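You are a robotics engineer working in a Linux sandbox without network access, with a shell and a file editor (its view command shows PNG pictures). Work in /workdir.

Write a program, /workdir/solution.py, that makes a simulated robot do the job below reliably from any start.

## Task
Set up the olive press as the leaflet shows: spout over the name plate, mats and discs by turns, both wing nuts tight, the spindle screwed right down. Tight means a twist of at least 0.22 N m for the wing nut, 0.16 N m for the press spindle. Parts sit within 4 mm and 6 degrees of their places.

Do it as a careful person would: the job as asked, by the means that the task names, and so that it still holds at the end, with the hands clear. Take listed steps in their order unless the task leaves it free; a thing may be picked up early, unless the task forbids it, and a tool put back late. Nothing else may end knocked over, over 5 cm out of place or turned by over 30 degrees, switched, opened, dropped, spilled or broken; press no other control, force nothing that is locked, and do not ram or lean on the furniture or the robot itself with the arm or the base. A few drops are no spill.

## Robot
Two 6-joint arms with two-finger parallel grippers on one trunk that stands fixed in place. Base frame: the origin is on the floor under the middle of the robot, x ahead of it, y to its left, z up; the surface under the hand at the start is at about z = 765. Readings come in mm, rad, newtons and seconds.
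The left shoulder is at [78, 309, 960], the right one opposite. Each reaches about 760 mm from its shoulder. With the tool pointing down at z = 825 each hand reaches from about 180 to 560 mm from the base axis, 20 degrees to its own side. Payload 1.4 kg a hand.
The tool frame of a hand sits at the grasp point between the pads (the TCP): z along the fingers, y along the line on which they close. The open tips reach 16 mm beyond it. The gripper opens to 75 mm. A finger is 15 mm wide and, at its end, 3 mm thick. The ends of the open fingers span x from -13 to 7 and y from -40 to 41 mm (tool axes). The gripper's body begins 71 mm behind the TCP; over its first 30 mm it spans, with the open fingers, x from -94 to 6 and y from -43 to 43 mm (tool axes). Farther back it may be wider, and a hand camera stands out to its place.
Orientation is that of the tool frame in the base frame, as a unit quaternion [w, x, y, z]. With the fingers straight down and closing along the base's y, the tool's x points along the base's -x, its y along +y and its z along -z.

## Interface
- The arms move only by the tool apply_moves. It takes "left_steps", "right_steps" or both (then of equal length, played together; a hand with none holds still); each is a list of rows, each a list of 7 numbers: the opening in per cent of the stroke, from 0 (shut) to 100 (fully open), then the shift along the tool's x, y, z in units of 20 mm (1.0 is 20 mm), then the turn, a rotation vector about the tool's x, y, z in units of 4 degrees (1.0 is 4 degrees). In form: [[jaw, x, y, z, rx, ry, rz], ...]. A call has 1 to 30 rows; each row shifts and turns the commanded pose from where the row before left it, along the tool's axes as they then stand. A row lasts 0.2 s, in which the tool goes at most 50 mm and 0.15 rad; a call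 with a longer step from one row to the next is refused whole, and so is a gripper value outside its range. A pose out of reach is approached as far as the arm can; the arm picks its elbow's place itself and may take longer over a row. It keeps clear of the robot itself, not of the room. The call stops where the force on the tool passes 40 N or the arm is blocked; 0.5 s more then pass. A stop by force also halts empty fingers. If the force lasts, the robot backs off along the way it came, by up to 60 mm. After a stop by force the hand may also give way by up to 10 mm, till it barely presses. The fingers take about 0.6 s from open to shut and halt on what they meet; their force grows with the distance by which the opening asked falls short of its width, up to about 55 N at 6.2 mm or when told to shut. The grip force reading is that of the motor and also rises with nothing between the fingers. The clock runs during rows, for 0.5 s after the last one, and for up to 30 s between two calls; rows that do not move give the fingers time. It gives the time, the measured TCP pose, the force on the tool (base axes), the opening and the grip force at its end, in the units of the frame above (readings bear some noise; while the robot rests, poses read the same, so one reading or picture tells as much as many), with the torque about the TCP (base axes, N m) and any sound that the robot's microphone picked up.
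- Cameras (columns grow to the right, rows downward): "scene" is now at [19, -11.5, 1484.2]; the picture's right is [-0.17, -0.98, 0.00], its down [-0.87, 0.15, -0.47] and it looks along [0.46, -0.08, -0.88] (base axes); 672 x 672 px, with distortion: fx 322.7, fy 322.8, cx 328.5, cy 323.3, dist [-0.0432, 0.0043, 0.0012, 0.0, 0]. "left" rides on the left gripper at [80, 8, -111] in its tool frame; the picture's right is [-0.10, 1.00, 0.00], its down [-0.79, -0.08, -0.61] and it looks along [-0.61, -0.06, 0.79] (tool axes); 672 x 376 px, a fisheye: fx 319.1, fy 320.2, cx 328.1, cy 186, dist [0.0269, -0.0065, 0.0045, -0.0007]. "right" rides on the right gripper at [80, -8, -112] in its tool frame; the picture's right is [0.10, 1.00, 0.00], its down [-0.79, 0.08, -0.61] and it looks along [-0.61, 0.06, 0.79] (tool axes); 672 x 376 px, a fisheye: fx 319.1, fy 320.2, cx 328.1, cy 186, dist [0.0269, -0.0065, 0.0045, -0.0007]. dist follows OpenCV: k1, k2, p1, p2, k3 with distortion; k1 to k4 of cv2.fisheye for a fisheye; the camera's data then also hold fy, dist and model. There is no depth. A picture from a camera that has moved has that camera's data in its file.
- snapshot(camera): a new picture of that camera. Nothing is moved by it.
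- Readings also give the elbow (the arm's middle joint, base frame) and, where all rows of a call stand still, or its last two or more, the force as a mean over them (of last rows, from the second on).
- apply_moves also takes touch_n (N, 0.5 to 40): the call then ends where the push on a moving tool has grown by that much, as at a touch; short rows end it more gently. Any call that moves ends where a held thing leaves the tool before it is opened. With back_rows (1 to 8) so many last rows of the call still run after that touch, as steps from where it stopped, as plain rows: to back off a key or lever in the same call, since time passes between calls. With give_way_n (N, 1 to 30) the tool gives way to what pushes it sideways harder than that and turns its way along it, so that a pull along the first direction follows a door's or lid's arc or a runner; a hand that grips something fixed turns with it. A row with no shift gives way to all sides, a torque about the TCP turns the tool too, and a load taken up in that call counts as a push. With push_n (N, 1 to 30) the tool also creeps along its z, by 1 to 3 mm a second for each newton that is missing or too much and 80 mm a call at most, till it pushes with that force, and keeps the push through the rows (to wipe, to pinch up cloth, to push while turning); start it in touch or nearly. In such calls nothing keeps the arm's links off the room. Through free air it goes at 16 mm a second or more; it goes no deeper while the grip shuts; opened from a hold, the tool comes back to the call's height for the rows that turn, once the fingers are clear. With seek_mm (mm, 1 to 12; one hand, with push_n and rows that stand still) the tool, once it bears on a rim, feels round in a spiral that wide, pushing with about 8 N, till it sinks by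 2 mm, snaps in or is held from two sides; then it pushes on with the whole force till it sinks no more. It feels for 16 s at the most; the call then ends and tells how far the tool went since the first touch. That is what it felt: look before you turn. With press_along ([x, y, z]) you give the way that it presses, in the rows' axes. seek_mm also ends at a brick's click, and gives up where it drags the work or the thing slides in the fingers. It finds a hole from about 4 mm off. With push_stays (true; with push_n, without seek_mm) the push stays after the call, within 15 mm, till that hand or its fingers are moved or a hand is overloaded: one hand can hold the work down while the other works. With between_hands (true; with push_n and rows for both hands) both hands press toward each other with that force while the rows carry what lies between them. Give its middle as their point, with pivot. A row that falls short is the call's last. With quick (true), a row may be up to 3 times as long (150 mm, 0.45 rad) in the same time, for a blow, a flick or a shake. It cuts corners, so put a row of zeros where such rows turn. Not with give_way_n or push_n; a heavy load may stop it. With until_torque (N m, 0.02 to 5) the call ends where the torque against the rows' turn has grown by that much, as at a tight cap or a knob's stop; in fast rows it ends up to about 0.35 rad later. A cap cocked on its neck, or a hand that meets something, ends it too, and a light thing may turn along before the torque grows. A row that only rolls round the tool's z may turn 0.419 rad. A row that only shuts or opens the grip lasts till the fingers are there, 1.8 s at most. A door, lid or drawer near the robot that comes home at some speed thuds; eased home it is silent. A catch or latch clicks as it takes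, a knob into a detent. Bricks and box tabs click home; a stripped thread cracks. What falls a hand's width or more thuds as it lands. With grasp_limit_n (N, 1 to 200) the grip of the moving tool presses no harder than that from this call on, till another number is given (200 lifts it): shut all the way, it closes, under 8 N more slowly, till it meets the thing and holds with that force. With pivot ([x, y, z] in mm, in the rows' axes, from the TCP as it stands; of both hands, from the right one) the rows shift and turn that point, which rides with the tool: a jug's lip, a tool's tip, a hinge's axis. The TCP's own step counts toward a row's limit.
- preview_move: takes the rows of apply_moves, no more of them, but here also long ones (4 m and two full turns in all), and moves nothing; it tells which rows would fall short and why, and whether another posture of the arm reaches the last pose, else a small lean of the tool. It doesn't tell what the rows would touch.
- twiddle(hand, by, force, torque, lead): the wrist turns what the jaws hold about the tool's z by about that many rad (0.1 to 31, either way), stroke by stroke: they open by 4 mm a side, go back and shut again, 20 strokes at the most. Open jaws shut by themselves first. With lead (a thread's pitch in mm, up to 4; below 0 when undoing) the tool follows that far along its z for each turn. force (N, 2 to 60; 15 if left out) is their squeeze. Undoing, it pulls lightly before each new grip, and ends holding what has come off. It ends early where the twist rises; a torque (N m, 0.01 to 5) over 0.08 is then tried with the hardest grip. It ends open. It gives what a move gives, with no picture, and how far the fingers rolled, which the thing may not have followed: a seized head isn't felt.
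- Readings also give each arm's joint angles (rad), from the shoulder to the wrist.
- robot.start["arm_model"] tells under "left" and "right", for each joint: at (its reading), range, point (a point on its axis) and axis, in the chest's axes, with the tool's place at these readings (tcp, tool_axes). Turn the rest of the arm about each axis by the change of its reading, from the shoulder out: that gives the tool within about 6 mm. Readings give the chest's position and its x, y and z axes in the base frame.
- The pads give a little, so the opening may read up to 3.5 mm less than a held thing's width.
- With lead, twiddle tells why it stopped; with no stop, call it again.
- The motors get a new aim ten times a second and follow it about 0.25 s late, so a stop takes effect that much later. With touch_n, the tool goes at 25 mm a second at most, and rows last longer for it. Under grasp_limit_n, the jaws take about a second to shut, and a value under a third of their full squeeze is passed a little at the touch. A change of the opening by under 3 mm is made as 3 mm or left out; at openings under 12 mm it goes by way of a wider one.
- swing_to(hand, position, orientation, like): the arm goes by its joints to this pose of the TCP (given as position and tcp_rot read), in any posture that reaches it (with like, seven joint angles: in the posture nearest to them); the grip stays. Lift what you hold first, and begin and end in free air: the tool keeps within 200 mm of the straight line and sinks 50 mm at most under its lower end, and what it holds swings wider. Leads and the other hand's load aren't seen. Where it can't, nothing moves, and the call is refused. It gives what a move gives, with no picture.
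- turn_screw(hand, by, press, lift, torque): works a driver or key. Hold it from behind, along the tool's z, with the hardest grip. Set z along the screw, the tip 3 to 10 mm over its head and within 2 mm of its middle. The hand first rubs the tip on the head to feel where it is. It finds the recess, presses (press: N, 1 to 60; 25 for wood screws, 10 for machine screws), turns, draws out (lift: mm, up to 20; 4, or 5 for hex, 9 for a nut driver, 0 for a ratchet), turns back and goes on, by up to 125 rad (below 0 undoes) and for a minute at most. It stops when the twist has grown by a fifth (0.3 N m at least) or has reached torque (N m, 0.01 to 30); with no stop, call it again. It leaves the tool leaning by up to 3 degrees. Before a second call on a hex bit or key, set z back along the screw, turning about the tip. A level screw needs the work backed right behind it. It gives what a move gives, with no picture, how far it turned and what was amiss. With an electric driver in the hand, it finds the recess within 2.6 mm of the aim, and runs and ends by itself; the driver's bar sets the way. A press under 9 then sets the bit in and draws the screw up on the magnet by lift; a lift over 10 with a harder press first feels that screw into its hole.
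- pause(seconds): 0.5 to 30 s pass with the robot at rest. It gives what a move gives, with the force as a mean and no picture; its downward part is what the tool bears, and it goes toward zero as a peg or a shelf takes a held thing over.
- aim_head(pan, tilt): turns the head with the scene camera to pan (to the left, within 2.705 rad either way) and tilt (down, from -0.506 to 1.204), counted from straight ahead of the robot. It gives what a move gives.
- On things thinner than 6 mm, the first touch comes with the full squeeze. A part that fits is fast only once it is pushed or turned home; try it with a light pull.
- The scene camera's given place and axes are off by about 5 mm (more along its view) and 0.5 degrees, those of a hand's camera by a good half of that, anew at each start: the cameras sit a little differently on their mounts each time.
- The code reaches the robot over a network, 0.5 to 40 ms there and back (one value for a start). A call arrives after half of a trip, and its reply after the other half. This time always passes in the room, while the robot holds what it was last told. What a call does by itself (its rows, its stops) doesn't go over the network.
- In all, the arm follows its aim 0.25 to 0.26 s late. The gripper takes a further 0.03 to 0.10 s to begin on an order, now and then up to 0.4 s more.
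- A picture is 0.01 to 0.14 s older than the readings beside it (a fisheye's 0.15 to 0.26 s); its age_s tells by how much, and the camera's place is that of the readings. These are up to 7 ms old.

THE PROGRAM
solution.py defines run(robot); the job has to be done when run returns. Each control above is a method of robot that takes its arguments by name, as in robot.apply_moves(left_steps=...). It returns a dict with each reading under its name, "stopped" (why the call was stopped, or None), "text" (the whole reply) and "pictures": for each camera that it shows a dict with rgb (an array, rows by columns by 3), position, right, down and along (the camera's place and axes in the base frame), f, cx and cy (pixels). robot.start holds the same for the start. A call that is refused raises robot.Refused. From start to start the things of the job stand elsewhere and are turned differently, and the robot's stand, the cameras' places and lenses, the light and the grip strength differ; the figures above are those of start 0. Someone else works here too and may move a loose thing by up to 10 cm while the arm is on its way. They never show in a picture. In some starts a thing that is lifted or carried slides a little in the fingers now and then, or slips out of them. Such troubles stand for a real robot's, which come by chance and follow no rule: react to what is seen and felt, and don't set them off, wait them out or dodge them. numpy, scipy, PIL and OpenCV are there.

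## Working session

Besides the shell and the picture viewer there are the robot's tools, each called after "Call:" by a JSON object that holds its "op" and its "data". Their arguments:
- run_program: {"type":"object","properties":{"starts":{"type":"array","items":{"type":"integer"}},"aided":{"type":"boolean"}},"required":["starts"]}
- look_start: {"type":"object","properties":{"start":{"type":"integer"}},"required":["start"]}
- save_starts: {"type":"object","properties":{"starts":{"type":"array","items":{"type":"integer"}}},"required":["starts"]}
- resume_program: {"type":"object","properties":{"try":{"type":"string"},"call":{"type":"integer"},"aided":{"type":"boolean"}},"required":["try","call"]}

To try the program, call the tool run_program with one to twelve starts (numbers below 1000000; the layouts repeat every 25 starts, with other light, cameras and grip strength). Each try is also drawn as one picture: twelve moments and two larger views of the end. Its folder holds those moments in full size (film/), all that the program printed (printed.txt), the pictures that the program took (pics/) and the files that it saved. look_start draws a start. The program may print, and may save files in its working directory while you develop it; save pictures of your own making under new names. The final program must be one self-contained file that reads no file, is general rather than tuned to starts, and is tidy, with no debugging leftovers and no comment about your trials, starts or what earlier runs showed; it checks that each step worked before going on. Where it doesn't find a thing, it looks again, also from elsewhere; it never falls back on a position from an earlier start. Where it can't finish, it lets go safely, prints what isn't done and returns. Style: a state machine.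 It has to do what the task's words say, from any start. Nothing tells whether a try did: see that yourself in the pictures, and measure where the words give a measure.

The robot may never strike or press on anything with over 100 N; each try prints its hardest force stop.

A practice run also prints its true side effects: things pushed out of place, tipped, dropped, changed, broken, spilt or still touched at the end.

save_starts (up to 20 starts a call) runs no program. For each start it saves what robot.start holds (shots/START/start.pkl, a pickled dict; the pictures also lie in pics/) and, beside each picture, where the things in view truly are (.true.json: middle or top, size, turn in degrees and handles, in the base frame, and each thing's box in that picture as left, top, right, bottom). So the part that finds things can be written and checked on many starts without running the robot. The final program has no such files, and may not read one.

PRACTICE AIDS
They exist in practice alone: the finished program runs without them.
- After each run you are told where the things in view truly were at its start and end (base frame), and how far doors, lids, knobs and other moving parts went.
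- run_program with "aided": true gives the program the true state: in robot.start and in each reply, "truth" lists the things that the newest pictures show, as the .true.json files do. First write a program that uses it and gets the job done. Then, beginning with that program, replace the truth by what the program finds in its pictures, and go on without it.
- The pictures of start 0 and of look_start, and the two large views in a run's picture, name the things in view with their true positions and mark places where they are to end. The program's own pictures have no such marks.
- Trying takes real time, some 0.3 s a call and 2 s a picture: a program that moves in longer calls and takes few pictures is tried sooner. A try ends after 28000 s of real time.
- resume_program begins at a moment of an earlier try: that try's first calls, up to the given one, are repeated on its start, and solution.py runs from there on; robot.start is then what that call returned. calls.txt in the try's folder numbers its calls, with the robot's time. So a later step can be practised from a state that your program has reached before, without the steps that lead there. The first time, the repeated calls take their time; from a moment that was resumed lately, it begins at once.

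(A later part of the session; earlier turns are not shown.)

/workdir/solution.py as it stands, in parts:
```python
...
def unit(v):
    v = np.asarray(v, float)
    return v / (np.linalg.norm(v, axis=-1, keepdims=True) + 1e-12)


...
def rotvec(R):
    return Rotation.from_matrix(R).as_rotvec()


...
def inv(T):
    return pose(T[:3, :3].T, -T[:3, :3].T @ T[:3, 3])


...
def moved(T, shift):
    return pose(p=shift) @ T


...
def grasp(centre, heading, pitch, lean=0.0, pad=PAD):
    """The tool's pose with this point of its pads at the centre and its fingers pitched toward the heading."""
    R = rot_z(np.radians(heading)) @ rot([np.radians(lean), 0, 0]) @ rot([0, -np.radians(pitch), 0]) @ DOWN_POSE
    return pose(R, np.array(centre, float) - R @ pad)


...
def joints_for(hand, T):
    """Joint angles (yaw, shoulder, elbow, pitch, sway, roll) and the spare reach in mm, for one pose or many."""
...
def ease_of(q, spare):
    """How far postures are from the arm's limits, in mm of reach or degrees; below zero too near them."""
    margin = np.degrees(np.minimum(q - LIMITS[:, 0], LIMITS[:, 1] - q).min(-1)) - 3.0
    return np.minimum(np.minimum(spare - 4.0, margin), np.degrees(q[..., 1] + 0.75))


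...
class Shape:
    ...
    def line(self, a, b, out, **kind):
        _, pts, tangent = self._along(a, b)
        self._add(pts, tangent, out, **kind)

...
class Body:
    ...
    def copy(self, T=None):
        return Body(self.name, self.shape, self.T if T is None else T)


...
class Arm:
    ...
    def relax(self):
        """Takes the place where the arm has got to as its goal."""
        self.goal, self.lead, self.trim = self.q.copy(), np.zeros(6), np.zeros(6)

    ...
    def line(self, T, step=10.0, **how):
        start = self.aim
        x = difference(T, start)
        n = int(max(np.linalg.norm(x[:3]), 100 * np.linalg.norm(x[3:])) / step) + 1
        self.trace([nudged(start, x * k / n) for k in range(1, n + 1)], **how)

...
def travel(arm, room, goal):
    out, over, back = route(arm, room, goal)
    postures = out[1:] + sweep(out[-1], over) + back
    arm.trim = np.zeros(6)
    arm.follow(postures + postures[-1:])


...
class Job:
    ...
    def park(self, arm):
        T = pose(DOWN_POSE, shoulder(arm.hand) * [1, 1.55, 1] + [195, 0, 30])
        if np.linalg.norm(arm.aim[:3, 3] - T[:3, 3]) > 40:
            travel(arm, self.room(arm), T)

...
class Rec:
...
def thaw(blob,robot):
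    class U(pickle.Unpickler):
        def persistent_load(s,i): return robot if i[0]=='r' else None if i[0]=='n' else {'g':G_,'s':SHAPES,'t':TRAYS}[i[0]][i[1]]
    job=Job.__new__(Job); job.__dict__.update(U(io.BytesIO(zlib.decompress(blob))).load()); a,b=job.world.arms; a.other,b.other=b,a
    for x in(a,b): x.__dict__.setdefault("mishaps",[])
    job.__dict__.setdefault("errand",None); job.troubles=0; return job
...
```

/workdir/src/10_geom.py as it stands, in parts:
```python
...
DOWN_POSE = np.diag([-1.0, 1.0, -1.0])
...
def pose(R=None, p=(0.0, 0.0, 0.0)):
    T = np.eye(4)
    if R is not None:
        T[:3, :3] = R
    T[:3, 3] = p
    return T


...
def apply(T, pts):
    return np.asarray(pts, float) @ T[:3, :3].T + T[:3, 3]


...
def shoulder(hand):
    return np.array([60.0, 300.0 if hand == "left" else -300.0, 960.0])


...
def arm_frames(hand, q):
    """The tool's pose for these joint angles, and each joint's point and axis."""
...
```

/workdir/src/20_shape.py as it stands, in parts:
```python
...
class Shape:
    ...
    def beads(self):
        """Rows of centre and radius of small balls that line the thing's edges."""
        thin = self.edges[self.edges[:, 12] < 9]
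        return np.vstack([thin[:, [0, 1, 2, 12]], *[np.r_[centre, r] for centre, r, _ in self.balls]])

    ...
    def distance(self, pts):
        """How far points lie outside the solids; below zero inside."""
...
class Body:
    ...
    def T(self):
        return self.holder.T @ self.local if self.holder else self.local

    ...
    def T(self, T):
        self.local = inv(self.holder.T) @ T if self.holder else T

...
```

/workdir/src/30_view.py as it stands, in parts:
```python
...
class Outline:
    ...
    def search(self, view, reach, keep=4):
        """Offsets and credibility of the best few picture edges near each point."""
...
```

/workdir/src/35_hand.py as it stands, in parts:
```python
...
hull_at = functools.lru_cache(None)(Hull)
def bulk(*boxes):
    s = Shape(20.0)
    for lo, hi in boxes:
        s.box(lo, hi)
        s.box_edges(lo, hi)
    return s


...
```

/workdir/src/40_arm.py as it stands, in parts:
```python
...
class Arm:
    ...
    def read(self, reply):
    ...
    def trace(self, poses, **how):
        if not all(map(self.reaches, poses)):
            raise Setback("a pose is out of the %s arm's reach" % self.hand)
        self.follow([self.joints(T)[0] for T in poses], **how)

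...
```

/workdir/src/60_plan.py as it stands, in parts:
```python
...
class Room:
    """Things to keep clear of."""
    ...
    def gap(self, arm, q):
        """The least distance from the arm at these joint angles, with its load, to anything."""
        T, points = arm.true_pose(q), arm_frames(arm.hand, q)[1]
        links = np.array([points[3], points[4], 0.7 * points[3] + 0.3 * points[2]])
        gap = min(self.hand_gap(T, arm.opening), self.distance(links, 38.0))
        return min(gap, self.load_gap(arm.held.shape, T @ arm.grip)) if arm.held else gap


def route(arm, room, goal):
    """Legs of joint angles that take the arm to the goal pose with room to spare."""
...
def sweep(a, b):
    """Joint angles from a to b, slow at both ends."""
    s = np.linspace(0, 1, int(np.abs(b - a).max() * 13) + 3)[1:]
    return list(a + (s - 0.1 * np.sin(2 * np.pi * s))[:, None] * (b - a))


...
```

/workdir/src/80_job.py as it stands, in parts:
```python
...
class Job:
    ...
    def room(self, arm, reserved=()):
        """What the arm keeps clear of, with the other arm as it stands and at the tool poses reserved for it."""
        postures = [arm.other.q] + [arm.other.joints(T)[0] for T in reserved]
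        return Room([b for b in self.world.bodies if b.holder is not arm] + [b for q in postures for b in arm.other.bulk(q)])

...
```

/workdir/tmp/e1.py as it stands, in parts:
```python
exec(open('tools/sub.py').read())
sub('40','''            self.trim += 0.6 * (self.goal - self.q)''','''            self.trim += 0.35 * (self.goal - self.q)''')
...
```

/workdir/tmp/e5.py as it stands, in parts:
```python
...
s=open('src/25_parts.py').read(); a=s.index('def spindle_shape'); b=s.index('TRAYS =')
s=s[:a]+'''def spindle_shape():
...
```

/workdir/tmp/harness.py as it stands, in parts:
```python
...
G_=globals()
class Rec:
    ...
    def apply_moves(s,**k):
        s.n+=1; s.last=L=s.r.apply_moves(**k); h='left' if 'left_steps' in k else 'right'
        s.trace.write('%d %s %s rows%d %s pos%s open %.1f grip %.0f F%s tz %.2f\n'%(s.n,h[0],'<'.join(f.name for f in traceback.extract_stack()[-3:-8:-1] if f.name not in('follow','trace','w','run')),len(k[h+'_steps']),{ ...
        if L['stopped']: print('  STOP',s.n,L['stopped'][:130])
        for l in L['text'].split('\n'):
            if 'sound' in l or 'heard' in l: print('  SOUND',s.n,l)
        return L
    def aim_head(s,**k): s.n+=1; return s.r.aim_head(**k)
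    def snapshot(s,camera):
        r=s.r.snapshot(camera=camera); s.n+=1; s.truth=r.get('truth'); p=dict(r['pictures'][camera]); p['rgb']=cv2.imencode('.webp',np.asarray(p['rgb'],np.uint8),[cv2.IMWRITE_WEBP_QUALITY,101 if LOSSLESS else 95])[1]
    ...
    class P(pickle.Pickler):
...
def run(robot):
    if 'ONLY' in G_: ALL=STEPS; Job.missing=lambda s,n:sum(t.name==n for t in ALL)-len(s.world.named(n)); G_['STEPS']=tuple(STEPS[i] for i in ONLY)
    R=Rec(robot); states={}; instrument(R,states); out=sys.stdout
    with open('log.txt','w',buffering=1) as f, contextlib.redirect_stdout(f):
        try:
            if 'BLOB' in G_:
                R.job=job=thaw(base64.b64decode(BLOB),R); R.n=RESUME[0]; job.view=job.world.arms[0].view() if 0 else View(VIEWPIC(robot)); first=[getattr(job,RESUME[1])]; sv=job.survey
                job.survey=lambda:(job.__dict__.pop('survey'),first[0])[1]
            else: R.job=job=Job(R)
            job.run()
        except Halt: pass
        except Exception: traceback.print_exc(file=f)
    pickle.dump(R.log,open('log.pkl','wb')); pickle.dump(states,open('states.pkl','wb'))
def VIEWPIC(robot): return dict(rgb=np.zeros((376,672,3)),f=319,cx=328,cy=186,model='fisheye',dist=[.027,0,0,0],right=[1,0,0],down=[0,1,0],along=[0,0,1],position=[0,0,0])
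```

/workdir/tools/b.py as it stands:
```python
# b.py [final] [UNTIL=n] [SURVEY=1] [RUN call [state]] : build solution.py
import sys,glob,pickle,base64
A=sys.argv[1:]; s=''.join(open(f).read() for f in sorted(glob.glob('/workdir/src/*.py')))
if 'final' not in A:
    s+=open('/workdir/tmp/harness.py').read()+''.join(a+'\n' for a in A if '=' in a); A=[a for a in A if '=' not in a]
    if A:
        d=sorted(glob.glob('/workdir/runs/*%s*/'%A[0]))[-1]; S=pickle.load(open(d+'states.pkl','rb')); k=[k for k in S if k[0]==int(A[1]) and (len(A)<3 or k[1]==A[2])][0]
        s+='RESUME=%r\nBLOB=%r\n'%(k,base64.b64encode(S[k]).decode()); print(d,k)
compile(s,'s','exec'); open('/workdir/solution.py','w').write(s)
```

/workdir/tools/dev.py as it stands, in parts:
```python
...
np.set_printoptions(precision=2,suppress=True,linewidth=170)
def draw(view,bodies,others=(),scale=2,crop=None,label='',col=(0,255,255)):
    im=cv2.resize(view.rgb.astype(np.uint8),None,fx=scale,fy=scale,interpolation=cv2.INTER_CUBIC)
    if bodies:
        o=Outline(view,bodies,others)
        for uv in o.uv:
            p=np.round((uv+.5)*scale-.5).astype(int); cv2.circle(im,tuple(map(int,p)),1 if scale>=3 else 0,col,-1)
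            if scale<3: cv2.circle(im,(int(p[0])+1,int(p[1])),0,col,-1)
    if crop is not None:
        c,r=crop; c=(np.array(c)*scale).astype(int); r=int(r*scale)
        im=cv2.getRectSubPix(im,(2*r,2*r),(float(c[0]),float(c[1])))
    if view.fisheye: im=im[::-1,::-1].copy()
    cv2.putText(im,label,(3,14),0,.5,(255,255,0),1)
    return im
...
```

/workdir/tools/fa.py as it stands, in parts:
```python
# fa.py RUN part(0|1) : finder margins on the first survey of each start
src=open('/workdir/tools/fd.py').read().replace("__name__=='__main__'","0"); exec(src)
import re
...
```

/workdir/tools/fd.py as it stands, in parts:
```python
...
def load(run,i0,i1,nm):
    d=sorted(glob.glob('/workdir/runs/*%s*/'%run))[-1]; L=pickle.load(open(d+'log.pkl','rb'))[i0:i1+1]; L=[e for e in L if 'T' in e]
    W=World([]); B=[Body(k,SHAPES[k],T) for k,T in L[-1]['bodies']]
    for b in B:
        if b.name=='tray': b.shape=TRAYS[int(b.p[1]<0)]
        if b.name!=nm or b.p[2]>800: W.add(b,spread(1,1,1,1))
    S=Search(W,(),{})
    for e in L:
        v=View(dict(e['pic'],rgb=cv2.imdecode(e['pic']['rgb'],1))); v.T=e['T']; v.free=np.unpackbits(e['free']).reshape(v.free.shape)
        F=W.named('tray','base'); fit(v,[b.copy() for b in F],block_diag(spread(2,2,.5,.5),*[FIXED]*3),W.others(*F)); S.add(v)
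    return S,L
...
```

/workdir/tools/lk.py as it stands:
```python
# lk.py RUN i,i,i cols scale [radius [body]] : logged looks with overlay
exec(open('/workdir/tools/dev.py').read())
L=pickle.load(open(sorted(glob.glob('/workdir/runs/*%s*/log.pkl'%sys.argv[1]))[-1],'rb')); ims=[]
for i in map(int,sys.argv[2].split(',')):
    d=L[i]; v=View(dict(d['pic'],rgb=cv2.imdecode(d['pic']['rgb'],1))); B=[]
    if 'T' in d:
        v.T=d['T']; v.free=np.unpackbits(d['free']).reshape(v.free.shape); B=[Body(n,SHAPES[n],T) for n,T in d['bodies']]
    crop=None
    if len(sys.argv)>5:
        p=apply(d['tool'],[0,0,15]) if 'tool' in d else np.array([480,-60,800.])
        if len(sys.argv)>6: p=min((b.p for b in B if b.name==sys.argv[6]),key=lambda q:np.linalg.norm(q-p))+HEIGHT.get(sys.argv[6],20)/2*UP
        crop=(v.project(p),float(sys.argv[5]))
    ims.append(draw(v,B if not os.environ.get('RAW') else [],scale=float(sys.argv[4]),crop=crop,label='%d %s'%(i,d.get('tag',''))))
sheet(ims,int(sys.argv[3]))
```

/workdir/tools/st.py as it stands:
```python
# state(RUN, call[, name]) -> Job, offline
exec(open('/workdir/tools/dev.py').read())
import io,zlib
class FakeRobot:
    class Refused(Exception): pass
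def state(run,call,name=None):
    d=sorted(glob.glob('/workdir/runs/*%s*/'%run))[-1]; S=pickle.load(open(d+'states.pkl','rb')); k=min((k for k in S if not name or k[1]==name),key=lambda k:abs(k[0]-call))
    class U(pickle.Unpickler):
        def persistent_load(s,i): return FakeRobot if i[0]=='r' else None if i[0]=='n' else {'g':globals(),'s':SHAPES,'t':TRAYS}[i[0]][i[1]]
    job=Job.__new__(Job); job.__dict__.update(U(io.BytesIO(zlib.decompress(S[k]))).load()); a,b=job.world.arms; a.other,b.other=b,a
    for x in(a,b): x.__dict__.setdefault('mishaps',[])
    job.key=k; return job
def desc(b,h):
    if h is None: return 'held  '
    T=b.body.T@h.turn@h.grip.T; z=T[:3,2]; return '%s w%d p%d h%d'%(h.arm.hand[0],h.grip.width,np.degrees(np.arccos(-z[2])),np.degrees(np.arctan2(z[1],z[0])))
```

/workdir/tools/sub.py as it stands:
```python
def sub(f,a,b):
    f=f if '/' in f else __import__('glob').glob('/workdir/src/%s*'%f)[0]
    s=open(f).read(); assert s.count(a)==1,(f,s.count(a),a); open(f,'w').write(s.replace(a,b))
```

View /workdir/tmp/m.png

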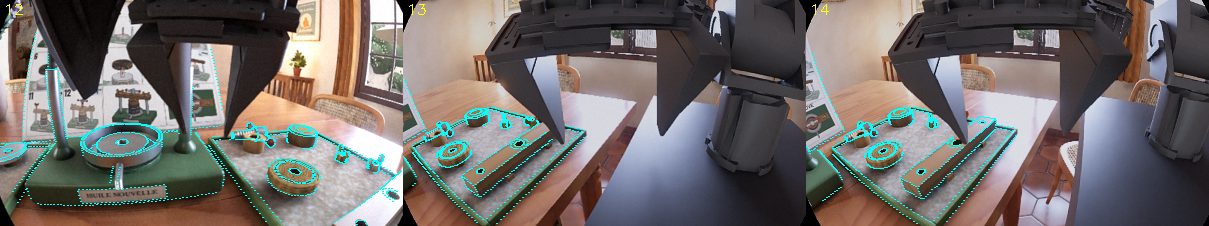

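```bash
cd /workdir && cat > tmp/ed.py <<'E'
exec(open('tools/sub.py').read())
sub('tmp/harness.py',"        for l in L['text'].split('\\n'):\n","        if G_.get('TEXT'): s.trace.write(L['text'][:600]+'\\n')\n        for l in L['text'].split('\\n'):\n")
sub('tmp/harness.py',"    def aim_head","        \n    def aim_head") if 0 else 0
sub('tmp/harness.py',"        s.n+=1; s.last=L=","        if s.n>=G_.get('LAST',1e9): raise Halt\n        s.n+=1; s.last=L=")
sub('tmp/harness.py',"pickle.dump(R.log,open('log.pkl','wb'));","[pickle.dump(R.log[i:i+60],open('log%03d.pkl'%i,'wb')) for i in range(0,len(R.log),60)];")
sub('tools/dev.py',"def draw(","def logs(run):\n    d=run if '/' in run else sorted(glob.glob('/workdir/runs/*%s*/'%run))[-1]\n    return [e for f in sorted(glob.glob(d+'log*.pkl')) for e in pickle.load(open(f,'rb'))]\ndef draw(")
sub('tools/lk.py',"pickle.load(open(sorted(glob.glob('/workdir/runs/*%s*/log.pkl'%sys.argv[1]))[-1],'rb'))","logs(sys.argv[1])")
sub('tools/fd.py',"pickle.load(open(d+'log.pkl','rb'))","logs(d)")
E
python tmp/ed.py; python tools/b.py TEXT=1 LAST=47 028_start104 43 pick
```

```text
/workdir/runs/028_start104/ (43, 'pick')
```

Call:
{"op": "resume_program", "data": {"try": "028_start104", "call": 43, "aided": true}}

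```text
start 104: the program ran to its end; ended at 134 s after 5 calls; force stops 0; side effects: press base is still touched; picture: runs/029_start104/film.png
truly, at the start (base frame, mm): olive press base middle [511.0, -60.0, 846.0], turned -90.0 degrees; oil pan middle [347.0, 224.0, 783.0], turned -20.0 degrees; centre pin middle [345.0, 118.0, 809.0], turned -90.0 degrees; steel disc middle [535.0, 124.0, 787.0], turned -90.0 degrees; filled olive mat middle [435.0, 124.0, 791.0], turned -90.0 degrees; steel disc middle [445.0, 224.0, 787.0], turned -90.0 degrees; filled olive mat middle [540.0, 224.0, 791.0], turned -90.0 degrees; filled olive mat middle [426.0, -238.0, 791.0], turned -91.0 degrees; cross beam middle [330.0, -306.0, 791.0], turned -91.0 degrees; pressing block middle [529.0, -357.0, 786.0], turned -91.0 degrees; wing nut middle [445.0, -375.0, 784.0], turned 144.0 degrees; wing nut middle [395.0, -408.0, 785.0], turned 77.0 degrees; press spindle middle [564.0, -261.0, 785.0], turned -5.0 degrees; press part tray middle [440.0, 189.0, 778.0], turned -90.0 degrees; press part tray middle [430.0, -308.0, 780.0], turned -91.0 degrees
truly, at the end (base frame, mm): olive press base middle [511.0, -60.0, 846.0], turned -90.0 degrees; oil pan middle [496.0, -61.0, 807.0], turned -89.0 degrees; centre pin middle [346.0, 118.0, 809.0], turned -90.0 degrees; steel disc middle [536.0, 124.0, 787.0], turned -90.0 degrees; filled olive mat middle [436.0, 124.0, 791.0], turned -90.0 degrees; steel disc middle [445.0, 224.0, 787.0], turned -90.0 degrees; filled olive mat middle [540.0, 224.0, 791.0], turned -90.0 degrees; filled olive mat middle [426.0, -238.0, 791.0], turned -91.0 degrees; cross beam middle [330.0, -306.0, 791.0], turned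 -91.0 degrees; pressing block middle [529.0, -357.0, 786.0], turned -91.0 degrees; wing nut middle [445.0, -375.0, 784.0], turned 144.0 degrees; wing nut middle [395.0, -408.0, 785.0], turned 77.0 degrees; press spindle middle [564.0, -261.0, 785.0], turned -5.0 degrees; press part tray middle [430.0, -308.0, 780.0], turned -91.0 degrees; press part tray middle [440.0, 189.0, 778.0], turned -90.0 degrees; olive press leaflet middle [738.0, -43.0, 898.0], turned -84.0 degrees
```

```bash
cd /workdir && cut -c1-420 runs/029_start104/trace.txt | grep -v "^right_\|^left_[wfog]\|^$" | head -24; cat > tmp/t1.py <<'E'
exec(open('tools/st.py').read())
j=state('028_start104',43,'pick'); arm=j.world.arms[1]; T=pose(DOWN_POSE, shoulder(arm.hand) * [1, 1.55, 1] + [195, 0, 30])
out,over,back=route(arm,j.room(arm),T); P=out[1:]+sweep(out[-1],over)+back; print(len(out),len(back),len(P),'other',np.degrees(arm.other.q).round(),arm.other.T[:3,3])
for q in [arm.q]+P[:16]: print(np.degrees(q).round(), arm_frames('left',q)[0][:3,3].round(), round(j.room(arm).gap(arm,q)))
E
python tmp/t1.py
```

```text
44 r set_jaws<pick rows1  pos[409.7, -193.7, 858.8] open 28.3 grip 0 F[-0.9, -0.3, -0.4] tz 0.01
clock: 127.8
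left_position: [509.6, -71.5, 871.1]
left_tcp_rot: [0.258, 0.555, 0.781, -0.125]
left_mean force: [0.04, 0.21, -0.7]
left_joint angles: [0.665, 0.981, 0.0, 0.869, 0.749, 1.353, -0.511]
left_elbow: [247.9, 152.1, 1106.9]
45 l travel<park<go<pick rows30  pos[477.8, -71.2, 919.8] open 64.6 grip 0 F[1.5, -0.6, -1.4] tz -0.02
clock: 130.5
left_position: [477.8, -71.2, 919.8]
left_tcp_rot: [0.257, 0.555, 0.781, -0.128]
left_joint angles: [0.702, 0.826, 0.0, 0.958, 0.808, 1.367, -0.478]
left_elbow: [224.1, 161.9, 1139.0]
left hand out of reach, approached as far as the arm can: row 5 (row 5: the arm would meet the other arm; short by 15.0 mm and 0.0 rad)
46 l travel<park<go<pick rows4  pos[470.3, -41.0, 902.5] open 64.6 grip 0 F[0.6, -1.8, 0.3] tz -0.02
clock: 131.8
left_position: [470.3, -41.0, 902.5]
left_tcp_rot: [0.229, 0.53, 0.807, -0.125]
left_joint angles: [0.665, 0.764, 0.0, 1.114, 0.771, 1.365, -0.447]
left_elbow: [219.9, 174.9, 1150.0]
47 r travel<go<pick rows18  pos[426.8, -123.7, 869.3] open 28.3 grip 0 F[-1.5, -0.3, -1.2] tz 0.00
clock: 133.6
left_position: [470.3, -41.0, 902.4]
left_tcp_rot: [0.229, 0.53, 0.807, -0.125]
10 0 28 other [ 26.  11. 127.  16. -31. -50.] [ 407.74 -201.4   854.92]
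[-38.  56.  50.  43. -12. -29.] [510. -72. 871.] 12
[-39.  53.  52.  43. -12. -29.] [501. -70. 886.] 15
[-39.  51.  54.  44. -12. -28.] [493. -70. 899.] 18
[-40.  48.  55.  45. -12. -28.] [484. -70. 911.] 22
[-40.  46.  56.  46. -11. -27.] [476. -70. 924.] 25
[-41.  44.  56.  47. -11. -27.] [468. -70. 936.] 29
[-42.  43.  57.  49. -11. -26.] [459. -70. 949.] 30
[-42.  41.  57.  50. -11. -26.] [451. -70. 961.] 30
[-43.  39.  56.  52. -10. -25.] [443. -70. 974.] 30
[-43.  38.  56.  54. -10. -24.] [434. -70. 986.] 28
[-42.  37.  57.  54. -10. -25.] [442. -56. 987.] 30
[-40.  36.  58.  55.  -9. -25.] [449. -39. 987.] 30
[-38.  35.  59.  55.  -9. -25.] [458. -17. 988.] 30
[-35.  34.  61.  56.  -8. -26.] [468.  12. 989.] 30
[-31.  32.  63.  57.  -8. -27.] [477.  49. 989.] 30
[-26.  30.  66.  59.  -7. -28.] [483.  94. 990.] 30
[-20.  27.  69.  60.  -6. -29.] [485. 145. 991.] 30
```

```bash
cd /workdir && python tools/b.py TEXT=1 028_start104 43 pick && cat >> solution.py <<'E'
def run(robot):
    import re
    R=Rec(robot); job=thaw(base64.b64decode(BLOB),R); right,left=job.world.arms; out=[]; rng=np.random.default_rng(0)
    def rows_to(at,Ts):
        rows=[]
        for T in Ts:
            D=inv(at)@T; rows.append([80,*(D[:3,3]/20),*(np.degrees(rotvec(D[:3,:3]))/4)]); at=T
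        return [[float(x) for x in r] for r in rows]
    job.park(left); print('left',left.reading[:3,3],left.command[:3,3])
    r=robot.swing_to(hand='left',position=list(left.reading[:3,3]),orientation=R.last['left_tcp_rot'],like=R.last['left_joint angles']); print(r['text'][:700]); print(list(r))
    left.read(r); left.command=pose(left.reading[:3,:3],R.last['left_position']); left.relax()
    left.line(moved(left.aim,[0,150,40])); print(left.reading[:3,3],left.command[:3,3]); job.park(left); print(left.reading[:3,3],left.command[:3,3])
    first=True
    for conf in (None,grasp((400,-40,960),20,30),grasp((330,0,900),70,10)):
        if conf is not None: travel(right,job.room(right),conf)
        n=0
        while n<25:
            goal=grasp(right.reading[:3,3]+rng.uniform(-1,1,3)*[120,60,100]+[-50,0,60],rng.uniform(-100,40),rng.uniform(0,60)); way=unit(rng.normal(size=3)*.6+[0,1,0.2])
            Ts=[moved(goal,way*d) for d in np.arange(280,-1,-10)]
            if ease_of(*joints_for('left',np.array(Ts))).min()<0: continue
            n+=1; r=robot.preview_move(left_steps=rows_to(left.command,Ts))
            if first: print(r['text'][:900],list(r)); first=False
            out.append((right.q.copy(),right.opening,np.array(Ts),r['text']))
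    pickle.dump(out,open('pv.pkl','wb'))
E
```

```text
/workdir/runs/028_start104/ (43, 'pick')
```

Call:
{"op": "resume_program", "data": {"try": "028_start104", "call": 43, "aided": true}}

```text
start 104: the program ran to its end; ended at 148 s after 82 calls; force stops 0; side effects: none; picture: runs/030_start104/film.png
truly, at the start (base frame, mm): olive press base middle [511.0, -60.0, 846.0], turned -90.0 degrees; oil pan middle [347.0, 224.0, 783.0], turned -20.0 degrees; centre pin middle [345.0, 118.0, 809.0], turned -90.0 degrees; steel disc middle [535.0, 124.0, 787.0], turned -90.0 degrees; filled olive mat middle [435.0, 124.0, 791.0], turned -90.0 degrees; steel disc middle [445.0, 224.0, 787.0], turned -90.0 degrees; filled olive mat middle [540.0, 224.0, 791.0], turned -90.0 degrees; filled olive mat middle [426.0, -238.0, 791.0], turned -91.0 degrees; cross beam middle [330.0, -306.0, 791.0], turned -91.0 degrees; pressing block middle [529.0, -357.0, 786.0], turned -91.0 degrees; wing nut middle [445.0, -375.0, 784.0], turned 144.0 degrees; wing nut middle [395.0, -408.0, 785.0], turned 77.0 degrees; press spindle middle [564.0, -261.0, 785.0], turned -5.0 degrees; press part tray middle [440.0, 189.0, 778.0], turned -90.0 degrees; press part tray middle [430.0, -308.0, 780.0], turned -91.0 degrees
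truly, at the end (base frame, mm): olive press base middle [511.0, -60.0, 846.0], turned -90.0 degrees; oil pan middle [496.0, -61.0, 807.0], turned -89.0 degrees; centre pin middle [346.0, 118.0, 809.0], turned -90.0 degrees; steel disc middle [536.0, 124.0, 787.0], turned -90.0 degrees; filled olive mat middle [436.0, 124.0, 791.0], turned -90.0 degrees; steel disc middle [445.0, 224.0, 787.0], turned -90.0 degrees; filled olive mat middle [540.0, 224.0, 791.0], turned -90.0 degrees; filled olive mat middle [426.0, -238.0, 791.0], turned -91.0 degrees; cross beam middle [330.0, -306.0, 791.0], turned -91.0 degrees; pressing block middle [529.0, -357.0, 786.0], turned -91.0 degrees; press spindle middle [564.0, -261.0, 785.0], turned -5.0 degrees; press part tray middle [440.0, 189.0, 778.0], turned -90.0 degrees; press part tray middle [430.0, -308.0, 780.0], turned -91.0 degrees; olive press leaflet middle [738.0, -43.0, 898.0], turned -84.0 degrees; wire napkin holder middle [630.0, 545.0, 811.0], turned 166.0 degrees; white napkin middle [630.0, 545.0, 778.0], its own corners [[723.0, 600.0, 777.0], [717.0, 602.0, 778.0], [718.0, 597.0, 779.0], [718.0, 595.0, 780.0]], 27% lying open
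left [469.5 -39.6 899.7] [248.  476.1 993.7]
clock: 131.3
left_position: [469.0, -40.1, 899.9]
left_tcp_rot: [0.229, 0.53, 0.807, -0.124]
left_wrist_force: [1.7, -0.6, 1.2]
left_ft_torque: [0.03, -0.04, 0.02]
left_opening: 64.6
left_gripper_force: 0.1
left_joint angles: [0.665, 0.759, 0.0, 1.134, 0.757, 1.368, -0.447]
left_elbow: [218.9, 174.9, 1152.0]
right_position: [410.3, -193.9, 860.0]
right_tcp_rot: [0.339, 0.257, 0.902, -0.067]
right_wrist_force: [0.2, -0.4, -0.2]
right_ft_torque: [-0.01, 0.02, 0.04]
right_opening: 75.0
right_gripper_force: 0.1
right_joint angles: [0.45, 0.185, 0.0, 2.208, 0.272, 2.112, 0.869]
right_elbow: [122.0, -270.0, 1219.1]
chest position: [-0.1, 0.0, 960.2]
chest axes: [[1.0, 0.0, 0.0], [0.0, 1.0, 0.0], [
['stopped', 'text', 'clock', 'left_position', 'left_tcp_rot', 'left_wrist_force', 'left_ft_torque', 'left_opening', 'left_gripper_force', 'left_joint angles', 'left_elbow', 'right_position', 'right_tcp_rot', 'right_wrist_force', 'right_ft_torque', 'right_opening', 'right_gripper_force', 'right_joint angles', 'right_elbow', 'chest position', 'chest axes', 'head pan, tilt', 'truth', 'pictures']
[470.8 114.8 934.4] [469.1 116.8 936.9]
[250.7 477.6 994.9] [247.9 476.  993.6]
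left hand would fall short: row 20, 21, 22, 23, 24, 25, 26, 27, 28, 29 (row 20: the arm would meet the other arm; short by 7.0 mm and 0.0 rad; no clear posture reaches the last pose from here; it does with the tool turned by [-0.401, -0.192, 0.279] rad about the base axes) ['stopped', 'text', 'left hand would fall short', 'truth', 'pictures']
```

```bash
cd /workdir && cat > tmp/t1.py <<'E'
exec(open('tools/st.py').read())
import re
j=state('028_start104',43,'pick'); right,left=j.world.arms; D=pickle.load(open('runs/030_start104/pv.pkl','rb'))
for a in(right,left): a.errors=np.zeros(24); a.play=0
def segs(hand,q):
    T,P,_=arm_frames(hand,q); A=lambda *p:apply(T,p)
    return dict(up=(P[1],P[2]),fore=(P[2],P[3]),link=(P[3],P[4]),palm=(P[4],A(-44,0,-80)),fing=(A(-44,0,-70),A(0,0,0)),cam=(A(0,0,-115),A(90,0,-115)))
def sd(a,b):
    s=np.linspace(0,1,25)[:,None]; return np.linalg.norm((a[0]+s*(a[1]-a[0]))[:,None]-(b[0]+s*(b[1]-b[0]))[None],axis=2).min()
rows=[]
for q,op,Ts,txt in D:
    m=re.search(r'\(row (\d+): (.*?); short by ([\d.]+)',txt)
    if not m: k=len(Ts)-1; why='free'
    else: k=int(m[1])-1; why=m[2]
    if 'other arm' not in why and why!='free' or k==0: continue
    T=moved(Ts[k],unit(Ts[0][:3,3]-Ts[-1][:3,3])*(float(m[3]) if m else 0)); ql=joints_for('left',T)[0]
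    def gap(a,qa,b,qb):
        r=Room(b.bulk(qb)); r.distances=lambda pts,radius=0.,r=r:np.min([s.distance(apply(k,pts)) for s,k in r.bodies],0)-radius
        P=arm_frames(a.hand,qa)[1]; hull=hull_at(64); Tt=arm_frames(a.hand,qa)[0]
        return min(r.distance(apply(Tt,hull.corners)),hull.distance(apply(inv(Tt),r.beads[:,:3])).min(),r.distance(np.array([P[3],P[4],.7*P[3]+.3*P[2]]),38.))
    A,B=segs('left',ql),segs('right',q); d=sorted((sd(A[x],B[y]),x,y) for x in A for y in B)
    rows.append((why[:4],round(gap(left,ql,right,q)),round(d[0][0]),d[0][1],d[0][2]))
print(*[' '.join(map(str,r)) for r in sorted(rows)],sep=' | ')
E
python tmp/t1.py
```

```text
free -31 44 fing cam | free -28 2 fing cam | free -21 69 fing fing | free -13 72 fing cam | free -7 91 fing cam | free -5 101 fing fing | free 20 117 fing cam | the  -31 65 fing cam | the  -31 70 fing cam | the  -30 44 fing cam | the  -30 109 fing cam | the  -29 49 fing fing | the  -28 36 fing fing | the  -28 100 fing fing | the  -27 101 fing link | the  -26 96 fing fing | the  -24 51 fing fing | the  -23 98 cam palm | the  -21 16 fing fing | the  -21 69 fing cam | the  -21 79 fing fing | the  -18 66 fing cam | the  -16 84 fing cam | the  -16 99 fing cam | the  -15 89 fing cam | the  -15 90 cam fing | the  -15 98 fing fing | the  -15 121 fing fing | the  -14 93 fing fing | the  -12 71 cam fing | the  -12 92 fing cam | the  -11 81 cam palm | the  -8 65 fing fing | the  -8 81 fing link | the  -7 100 fing fing | the  -5 84 fing link | the  -5 122 fing palm | the  -4 83 fing cam | the  -3 116 fing fing | the  -2 69 fing fing | the  -2 77 fing link | the  1 109 cam cam | the  2 108 cam fing | the  5 119 cam fing | the  6 108 fing fing | the  7 103 fing link | the  7 104 fing fing | the  7 109 fing cam | the  8 102 cam fing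 | the  9 96 cam cam | the  9 120 cam cam | the  9 122 fing fing | the  10 70 fing cam | the  10 107 fing cam | the  11 101 fing cam | the  13 127 fing palm | the  14 105 fing fing | the  14 107 fing palm | the  14 110 fing cam | the  14 131 palm fing | the  19 107 fing palm | the  23 143 fing fing | the  30 142 fing fing | the  33 141 fing fing | the  35 109 link cam | the  36 142 fing fing | the  39 137 fing palm
```

```bash
cd /workdir; ls; wc -l src/*.py tmp/harness.py; ls tools; ls -d tries/* 2>/dev/null | tail -20
```

```text
pics
runs
shots
solution.py
src
start0
tmp
tools
   170 src/10_geom.py
   173 src/20_shape.py
   197 src/25_parts.py
    92 src/27_handling.py
   195 src/30_view.py
    79 src/32_search.py
    75 src/35_hand.py
   177 src/40_arm.py
   139 src/50_world.py
   121 src/55_find.py
   123 src/60_plan.py
   143 src/65_moves.py
    77 src/70_skills.py
   384 src/80_job.py
    94 tmp/harness.py
  2239 total
b.py
dev.py
fa.py
fd.py
held.py
j.py
kin0.py
lg.sh
lk.py
mont.py
ms.py
slip.py
sm.py
st.py
sub.py
tq.py
truths.py
xb.sh
```

```bash
cd /workdir; cat src/10_geom.py src/20_shape.py
```

```text
import collections
import contextlib
import copy
import functools
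import itertools

import cv2
import numpy as np
from scipy.linalg import block_diag
from scipy.spatial import ConvexHull, Delaunay
from scipy.spatial.transform import Rotation

UP = np.array([0.0, 0.0, 1.0])
DOWN_POSE = np.diag([-1.0, 1.0, -1.0])
PAD = (1.0, 0.0, 7.0)


class Setback(Exception):
    """A step did not work; the state machine looks again and goes on from what it sees."""


class Interrupted(Setback):
    """A move ended early."""


def unit(v):
    v = np.asarray(v, float)
    return v / (np.linalg.norm(v, axis=-1, keepdims=True) + 1e-12)


def rot(vec):
    return cv2.Rodrigues(np.array(vec, float))[0]


def rotvec(R):
    return Rotation.from_matrix(R).as_rotvec()


def rot_z(a):
    return rot([0.0, 0.0, a])


def pose(R=None, p=(0.0, 0.0, 0.0)):
    T = np.eye(4)
    if R is not None:
        T[:3, :3] = R
    T[:3, 3] = p
    return T


def inv(T):
    return pose(T[:3, :3].T, -T[:3, :3].T @ T[:3, 3])


def apply(T, pts):
    return np.asarray(pts, float) @ T[:3, :3].T + T[:3, 3]


def moved(T, shift):
    return pose(p=shift) @ T


def raised(T, dz):
    return moved(T, dz * UP)


def turned(angle, p=(0.0, 0.0, 0.0)):
    return pose(rot_z(angle), p)


def yaw_of(T):
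    return np.arctan2(T[1, 0] - T[0, 1], T[0, 0] + T[1, 1])


def tilt_of(T):
    return np.degrees(np.arccos(np.clip(T[2, 2], -1, 1)))


def level(T):
    return turned(yaw_of(T), T[:3, 3])


def headings(first, last, step, rest=np.eye(4)):
    return np.array([turned(np.radians(a)) @ rest for a in np.arange(first, last, step)])


def grasp(centre, heading, pitch, lean=0.0, pad=PAD):
    """The tool's pose with this point of its pads at the centre and its fingers pitched toward the heading."""
    R = rot_z(np.radians(heading)) @ rot([np.radians(lean), 0, 0]) @ rot([0, -np.radians(pitch), 0]) @ DOWN_POSE
    return pose(R, np.array(centre, float) - R @ pad)


def nudged(T, x):
    """The pose shifted by x[:3] and turned about its own origin by x[3:], in the room's axes."""
    return pose(rot(x[3:]) @ T[:3, :3], T[:3, 3] + x[:3])


def difference(A, B):
    """The x for which nudged(B, x) is A."""
    return np.r_[A[:3, 3] - B[:3, 3], rotvec(A[:3, :3] @ B[:3, :3].T)]


def spread(shift, rise, tilt, turn):
    """The covariance of a pose, from mm sideways and upward and degrees of tilt and turn."""
    return np.diag(np.r_[shift, shift, rise, np.radians([tilt, tilt, turn])] ** 2)


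FIXED = spread(1e-4, 1e-4, 1e-5, 1e-5)


def wrap(a, period=2 * np.pi):
    return (a + period / 2) % period - period / 2


# ------------------------------------------------------------------ kinematics

UPPER, FORE, FORE_RISE, WRIST_LINK = 264.0, 252.24, np.arctan2(60.0, 245.0), 74.0
WRIST_IN_TOOL = np.array([-44.0, 0.0, -166.3])
LIMITS = np.array([[-2.58, 2.58], [-1.535, 2.059], [0.035, 3.054], [-1.535, 1.535], [-1.535, 1.535], [-2.059, 2.059]])


def shoulder(hand):
    return np.array([60.0, 300.0 if hand == "left" else -300.0, 960.0])


def joints_for(hand, T):
    """Joint angles (yaw, shoulder, elbow, pitch, sway, roll) and the spare reach in mm, for one pose or many."""
    wx, wy, wz = np.moveaxis(T[..., :3, :3] @ WRIST_IN_TOOL + T[..., :3, 3] - shoulder(hand), -1, 0)
    yaw = np.arctan2(wy, wx)
    c, s = np.cos(yaw)[..., None], np.sin(yaw)[..., None]
    ahead, aside = c * T[..., 0, :3] + s * T[..., 1, :3], c * T[..., 1, :3] - s * T[..., 0, :3]
    lean = np.arctan2(ahead[..., 2], -T[..., 2, 2])
    sway, roll = np.arcsin(np.clip(aside[..., 2], -1, 1)), np.arctan2(-aside[..., 0], aside[..., 1])
    r, h = np.hypot(wx, wy) - 20.0 - WRIST_LINK * np.sin(lean), wz + WRIST_LINK * np.cos(lean)
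    d, rise = np.hypot(r, h), np.arctan2(h, r)
    a = np.arccos(np.clip((UPPER ** 2 + d * d - FORE ** 2) / (2 * UPPER * d), -1, 1))
    b = np.arccos(np.clip((FORE ** 2 + d * d - UPPER ** 2) / (2 * FORE * d), -1, 1))
    lift, elbow = np.pi / 2 - rise - a, FORE_RISE + a + b
    return np.stack([yaw, lift, elbow, np.pi - lean - lift - elbow, sway, roll], -1), UPPER + FORE - d


def ease_of(q, spare):
    """How far postures are from the arm's limits, in mm of reach or degrees; below zero too near them."""
    margin = np.degrees(np.minimum(q - LIMITS[:, 0], LIMITS[:, 1] - q).min(-1)) - 3.0
    return np.minimum(np.minimum(spare - 4.0, margin), np.degrees(q[..., 1] + 0.75))


def arm_frames(hand, q):
    """The tool's pose for these joint angles, and each joint's point and axis."""
    R = rot_z(q[0])
    side = R[:, 1]
    p0 = shoulder(hand)
    p1 = p0 + 20.0 * R[:, 0]
    p2 = p1 + R @ [UPPER * np.sin(q[1]), 0.0, UPPER * np.cos(q[1])]
    rise = FORE_RISE - q[1] - q[2] + np.pi / 2
    p3 = p2 + R @ [FORE * np.cos(rise), 0.0, FORE * np.sin(rise)]
    R = R @ rot([0.0, q[1] + q[2] + q[3] - np.pi, 0.0])
    wrist = p3 - WRIST_LINK * R[:, 2]
    sway_axis = R[:, 0]
    R = R @ rot([q[4], 0.0, 0.0])
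    roll_axis = R[:, 2]
    R = R @ rot_z(q[5]) @ DOWN_POSE
    points = np.array([p0, p1, p2, p3, wrist, wrist])
    axes = np.array([UP, side, side, side, sway_axis, roll_axis])
    return pose(R, wrist - R @ WRIST_IN_TOOL), points, axes


def jacobian(hand, q, at):
    _, points, axes = arm_frames(hand, q)
    return np.vstack([np.cross(axes, at - points).T, axes.T])


# ------------------------------------------------------------------ shapes

# Colour steps from a part's own side of an edge outward, in (light, red-green, yellow-blue); the shorter, the less sure.
ANY, GREEN, RED, YELLOW, LIGHT, DARK = (0, 0, 0), (0, 1, 0), (0, -1, 0), (0, 0, -1), (-1, 0, 0), (1, 0, 0)
GOLDEN = (0, 0, -0.5)


class Shape:
    """A rigid thing: the edges that show in a picture and the solids that fill space."""

    def __init__(self, spacing=3.0, faintness=1.0):
        self.spacing, self.faintness = spacing, faintness
        self.edges = np.zeros((0, 17))
        self.balls = []
        self.solids = []
        self.sockets = {}

    def _add(self, pts, tangent, out, hint=ANY, fillet=0.0, span=45.0, rim=1.0, crease=1.0):
        rows = np.zeros((len(pts), 17))
        rows[:, 0:3], rows[:, 3:6], rows[:, 6:9], rows[:, 9:12] = pts, tangent, unit(out), hint
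        rows[:, 12], rows[:, 13], rows[:, 14], rows[:, 15] = fillet, np.radians(span), rim, crease
        rows[:, 16] = self.edges[-1, 16] + 1 if len(self.edges) else 0
        self.edges = np.vstack([self.edges, rows])

    def _along(self, a, b):
        a, b = np.asarray(a, float), np.asarray(b, float)
        n = max(2, round(np.linalg.norm(b - a) / self.spacing))
        s = (np.arange(n) + 0.5) / n
        return s, a + s[:, None] * (b - a), (b - a) / n

    def line(self, a, b, out, **kind):
        _, pts, tangent = self._along(a, b)
        self._add(pts, tangent, out, **kind)

    def rod(self, a, b, ra, rb=None, **kind):
        s, pts, tangent = self._along(a, b)
        radius = ra + s * ((ra if rb is None else rb) - ra)
        self._add(pts, tangent, tangent, fillet=radius, span=180.0, crease=0.0, **kind)

    def circle(self, r, z, out, at=(0.0, 0.0), **kind):
        n = max(20, round(2 * np.pi * r / self.spacing))
        a = 2 * np.pi * np.arange(n) / n
        radial = np.c_[np.cos(a), np.sin(a), 0 * a]
        self._add([*at, z] + r * radial, np.cross(UP, radial) * 2 * np.pi * r / n, out[0] * radial + out[1] * UP, **kind)

    def box_edges(self, lo, hi, fillet=0.0, **kind):
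        middle, half = np.add(lo, hi) / 2, np.subtract(hi, lo) / 2 - fillet
        for axis in range(3):
            for signs in ((1, 1), (1, -1), (-1, 1), (-1, -1)):
                out, run = np.insert(np.array(signs, float), axis, 0.0), np.eye(3)[axis]
                self.line(middle + (out - run) * half, middle + (out + run) * half, out, fillet=fillet, **kind)

    def ball(self, centre, r, hint=ANY):
        self.balls.append((np.asarray(centre, float), r, hint))

    def box(self, lo, hi):
        self.solids.append((pose(p=np.add(lo, hi) / 2), np.subtract(hi, lo) / 2, None))

    def tube(self, r, z0, z1, at=(0.0, 0.0), bore=0.0):
        self.solids.append((pose(p=(*at, (z0 + z1) / 2)), np.array([r, r, (z1 - z0) / 2]), bore))

    def beads(self):
        """Rows of centre and radius of small balls that line the thing's edges."""
        thin = self.edges[self.edges[:, 12] < 9]
        return np.vstack([thin[:, [0, 1, 2, 12]], *[np.r_[centre, r] for centre, r, _ in self.balls]])

    def sphere(self):
        """The middle and radius of a ball that holds the thing."""
        middle = (self.edges[:, :3].min(0) + self.edges[:, :3].max(0)) / 2
        return middle, np.linalg.norm(self.beads[:, :3] - middle, axis=1).max() + 7

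    def core(self):
        """Points strewn through the solids."""
        pts = np.random.default_rng(0).uniform(self.beads[:, :3].min(0) - 6, self.beads[:, :3].max(0) + 6, (4000, 3))
        return pts[self.distance(pts) < -1][:80]

    def distance(self, pts):
        """How far points lie outside the solids; below zero inside."""
        best = np.full(pts.shape[:-1], np.inf)
        for T, half, bore in self.solids:
            p = (pts - T[:3, 3]) @ T[:3, :3]
            if bore is None:
                d = np.abs(p) - half
            else:
                r = np.hypot(p[..., 0], p[..., 1])
                d = np.stack([np.maximum(r - half[0], bore - r if bore else -np.inf), np.abs(p[..., 2]) - half[2]], -1)
            best = np.minimum(best, np.linalg.norm(np.maximum(d, 0), axis=-1) + np.minimum(d.max(-1), 0))
        return best

    def hides(self, eye, pts, grow):
        """Which points the solids, grown by that much, hide from the eye."""
        hidden = np.zeros(len(pts), bool)
        for T, half, bore in self.solids:
            o, d = (eye - T[:3, 3]) @ T[:3, :3], (pts - eye) @ T[:3, :3] + 1e-9
            a, b = (-half - grow - o) / d, (half + grow - o) / d
            near, far = np.minimum(a, b).max(1).clip(0), np.maximum(a, b).min(1).clip(None, 1)
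            if bore is not None:
                speed = d[:, 0] ** 2 + d[:, 1] ** 2
                closest = -(d[:, :2] @ o[:2]) / speed
                miss = o[:2] @ o[:2] - closest ** 2 * speed
                chord = np.sqrt(np.maximum((half[0] + grow) ** 2 - miss, 0) / speed)
                near, far = np.maximum(near, closest - chord), np.minimum(far, closest + chord)
                if bore:
                    chord = np.sqrt(np.maximum((bore - grow) ** 2 - miss, 0) / speed)
                    far = np.where((near > closest - chord) & (far < closest + chord), near, far)
            hidden |= near < far
        return hidden

    def seen_from(self, eye):
        """Rows of point, tangent, outward direction, colour hint, weight and curve number."""
        e = self.edges
        t = unit(e[:, 3:6])
        to_eye = eye - e[:, :3]
        to_eye -= np.sum(to_eye * t, 1)[:, None] * t
        lift = np.clip(e[:, 12] / (np.linalg.norm(to_eye, axis=1) + 1e-9), 0, 1)[:, None]
        to_eye = unit(to_eye)
        found = []

        def keep(chosen, normal, weight):
            rows = np.c_[e[:, :3] + e[:, 12:13] * normal, e[:, 3:6], normal, e[:, 9:12], weight, e[:, 16]]
            found.append(rows[chosen & (weight > 0)])

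        for sign in (1, -1):
            normal = sign * np.cross(t, to_eye) * np.sqrt(1 - lift ** 2) + to_eye * lift
            keep((np.sum(normal * e[:, 6:9], 1) > np.cos(e[:, 13])) & (lift[:, 0] < 0.9), normal, e[:, 14])
        keep((np.sum(to_eye * e[:, 6:9], 1) > np.sin(e[:, 13])) | (e[:, 13] == 0), e[:, 6:9], e[:, 15])
        for k, (centre, r, hint) in enumerate(self.balls):
            sight = unit(eye - centre)
            u = unit(np.cross(sight, [0.3, 0.5, 0.8]))
            a = np.linspace(0, 2 * np.pi, 20, endpoint=False)[:, None]
            normal = np.cos(a) * u + np.sin(a) * np.cross(sight, u)
            found.append(np.c_[centre + r * normal, np.cross(sight, normal) * r * 0.31, normal,
                               np.tile([*hint, 1.5, e[-1, 16] + 1 + k], (20, 1))])
        return np.vstack(found)


class Body:
    """A shape at a pose, in the room or on the tool of the arm that holds it."""

    def __init__(self, name, shape, T):
        self.name, self.shape, self.local, self.holder = name, shape, np.array(T, float), None

    @property
    def T(self):
        return self.holder.T @ self.local if self.holder else self.local

    @T.setter
    def T(self, T):
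        self.local = inv(self.holder.T) @ T if self.holder else T

    @property
    def p(self):
        return self.T[:3, 3]

    @property
    def core(self):
        return apply(self.T, self.shape.core)

    @property
    def axes(self):
        """Takes a shift and a turn of the local pose into the room's axes."""
        return np.kron(np.eye(2), self.holder.T[:3, :3]) if self.holder else np.eye(6)

    def shift(self, x):
        self.local = nudged(self.local, x)

    def copy(self, T=None):
        return Body(self.name, self.shape, self.T if T is None else T)
```

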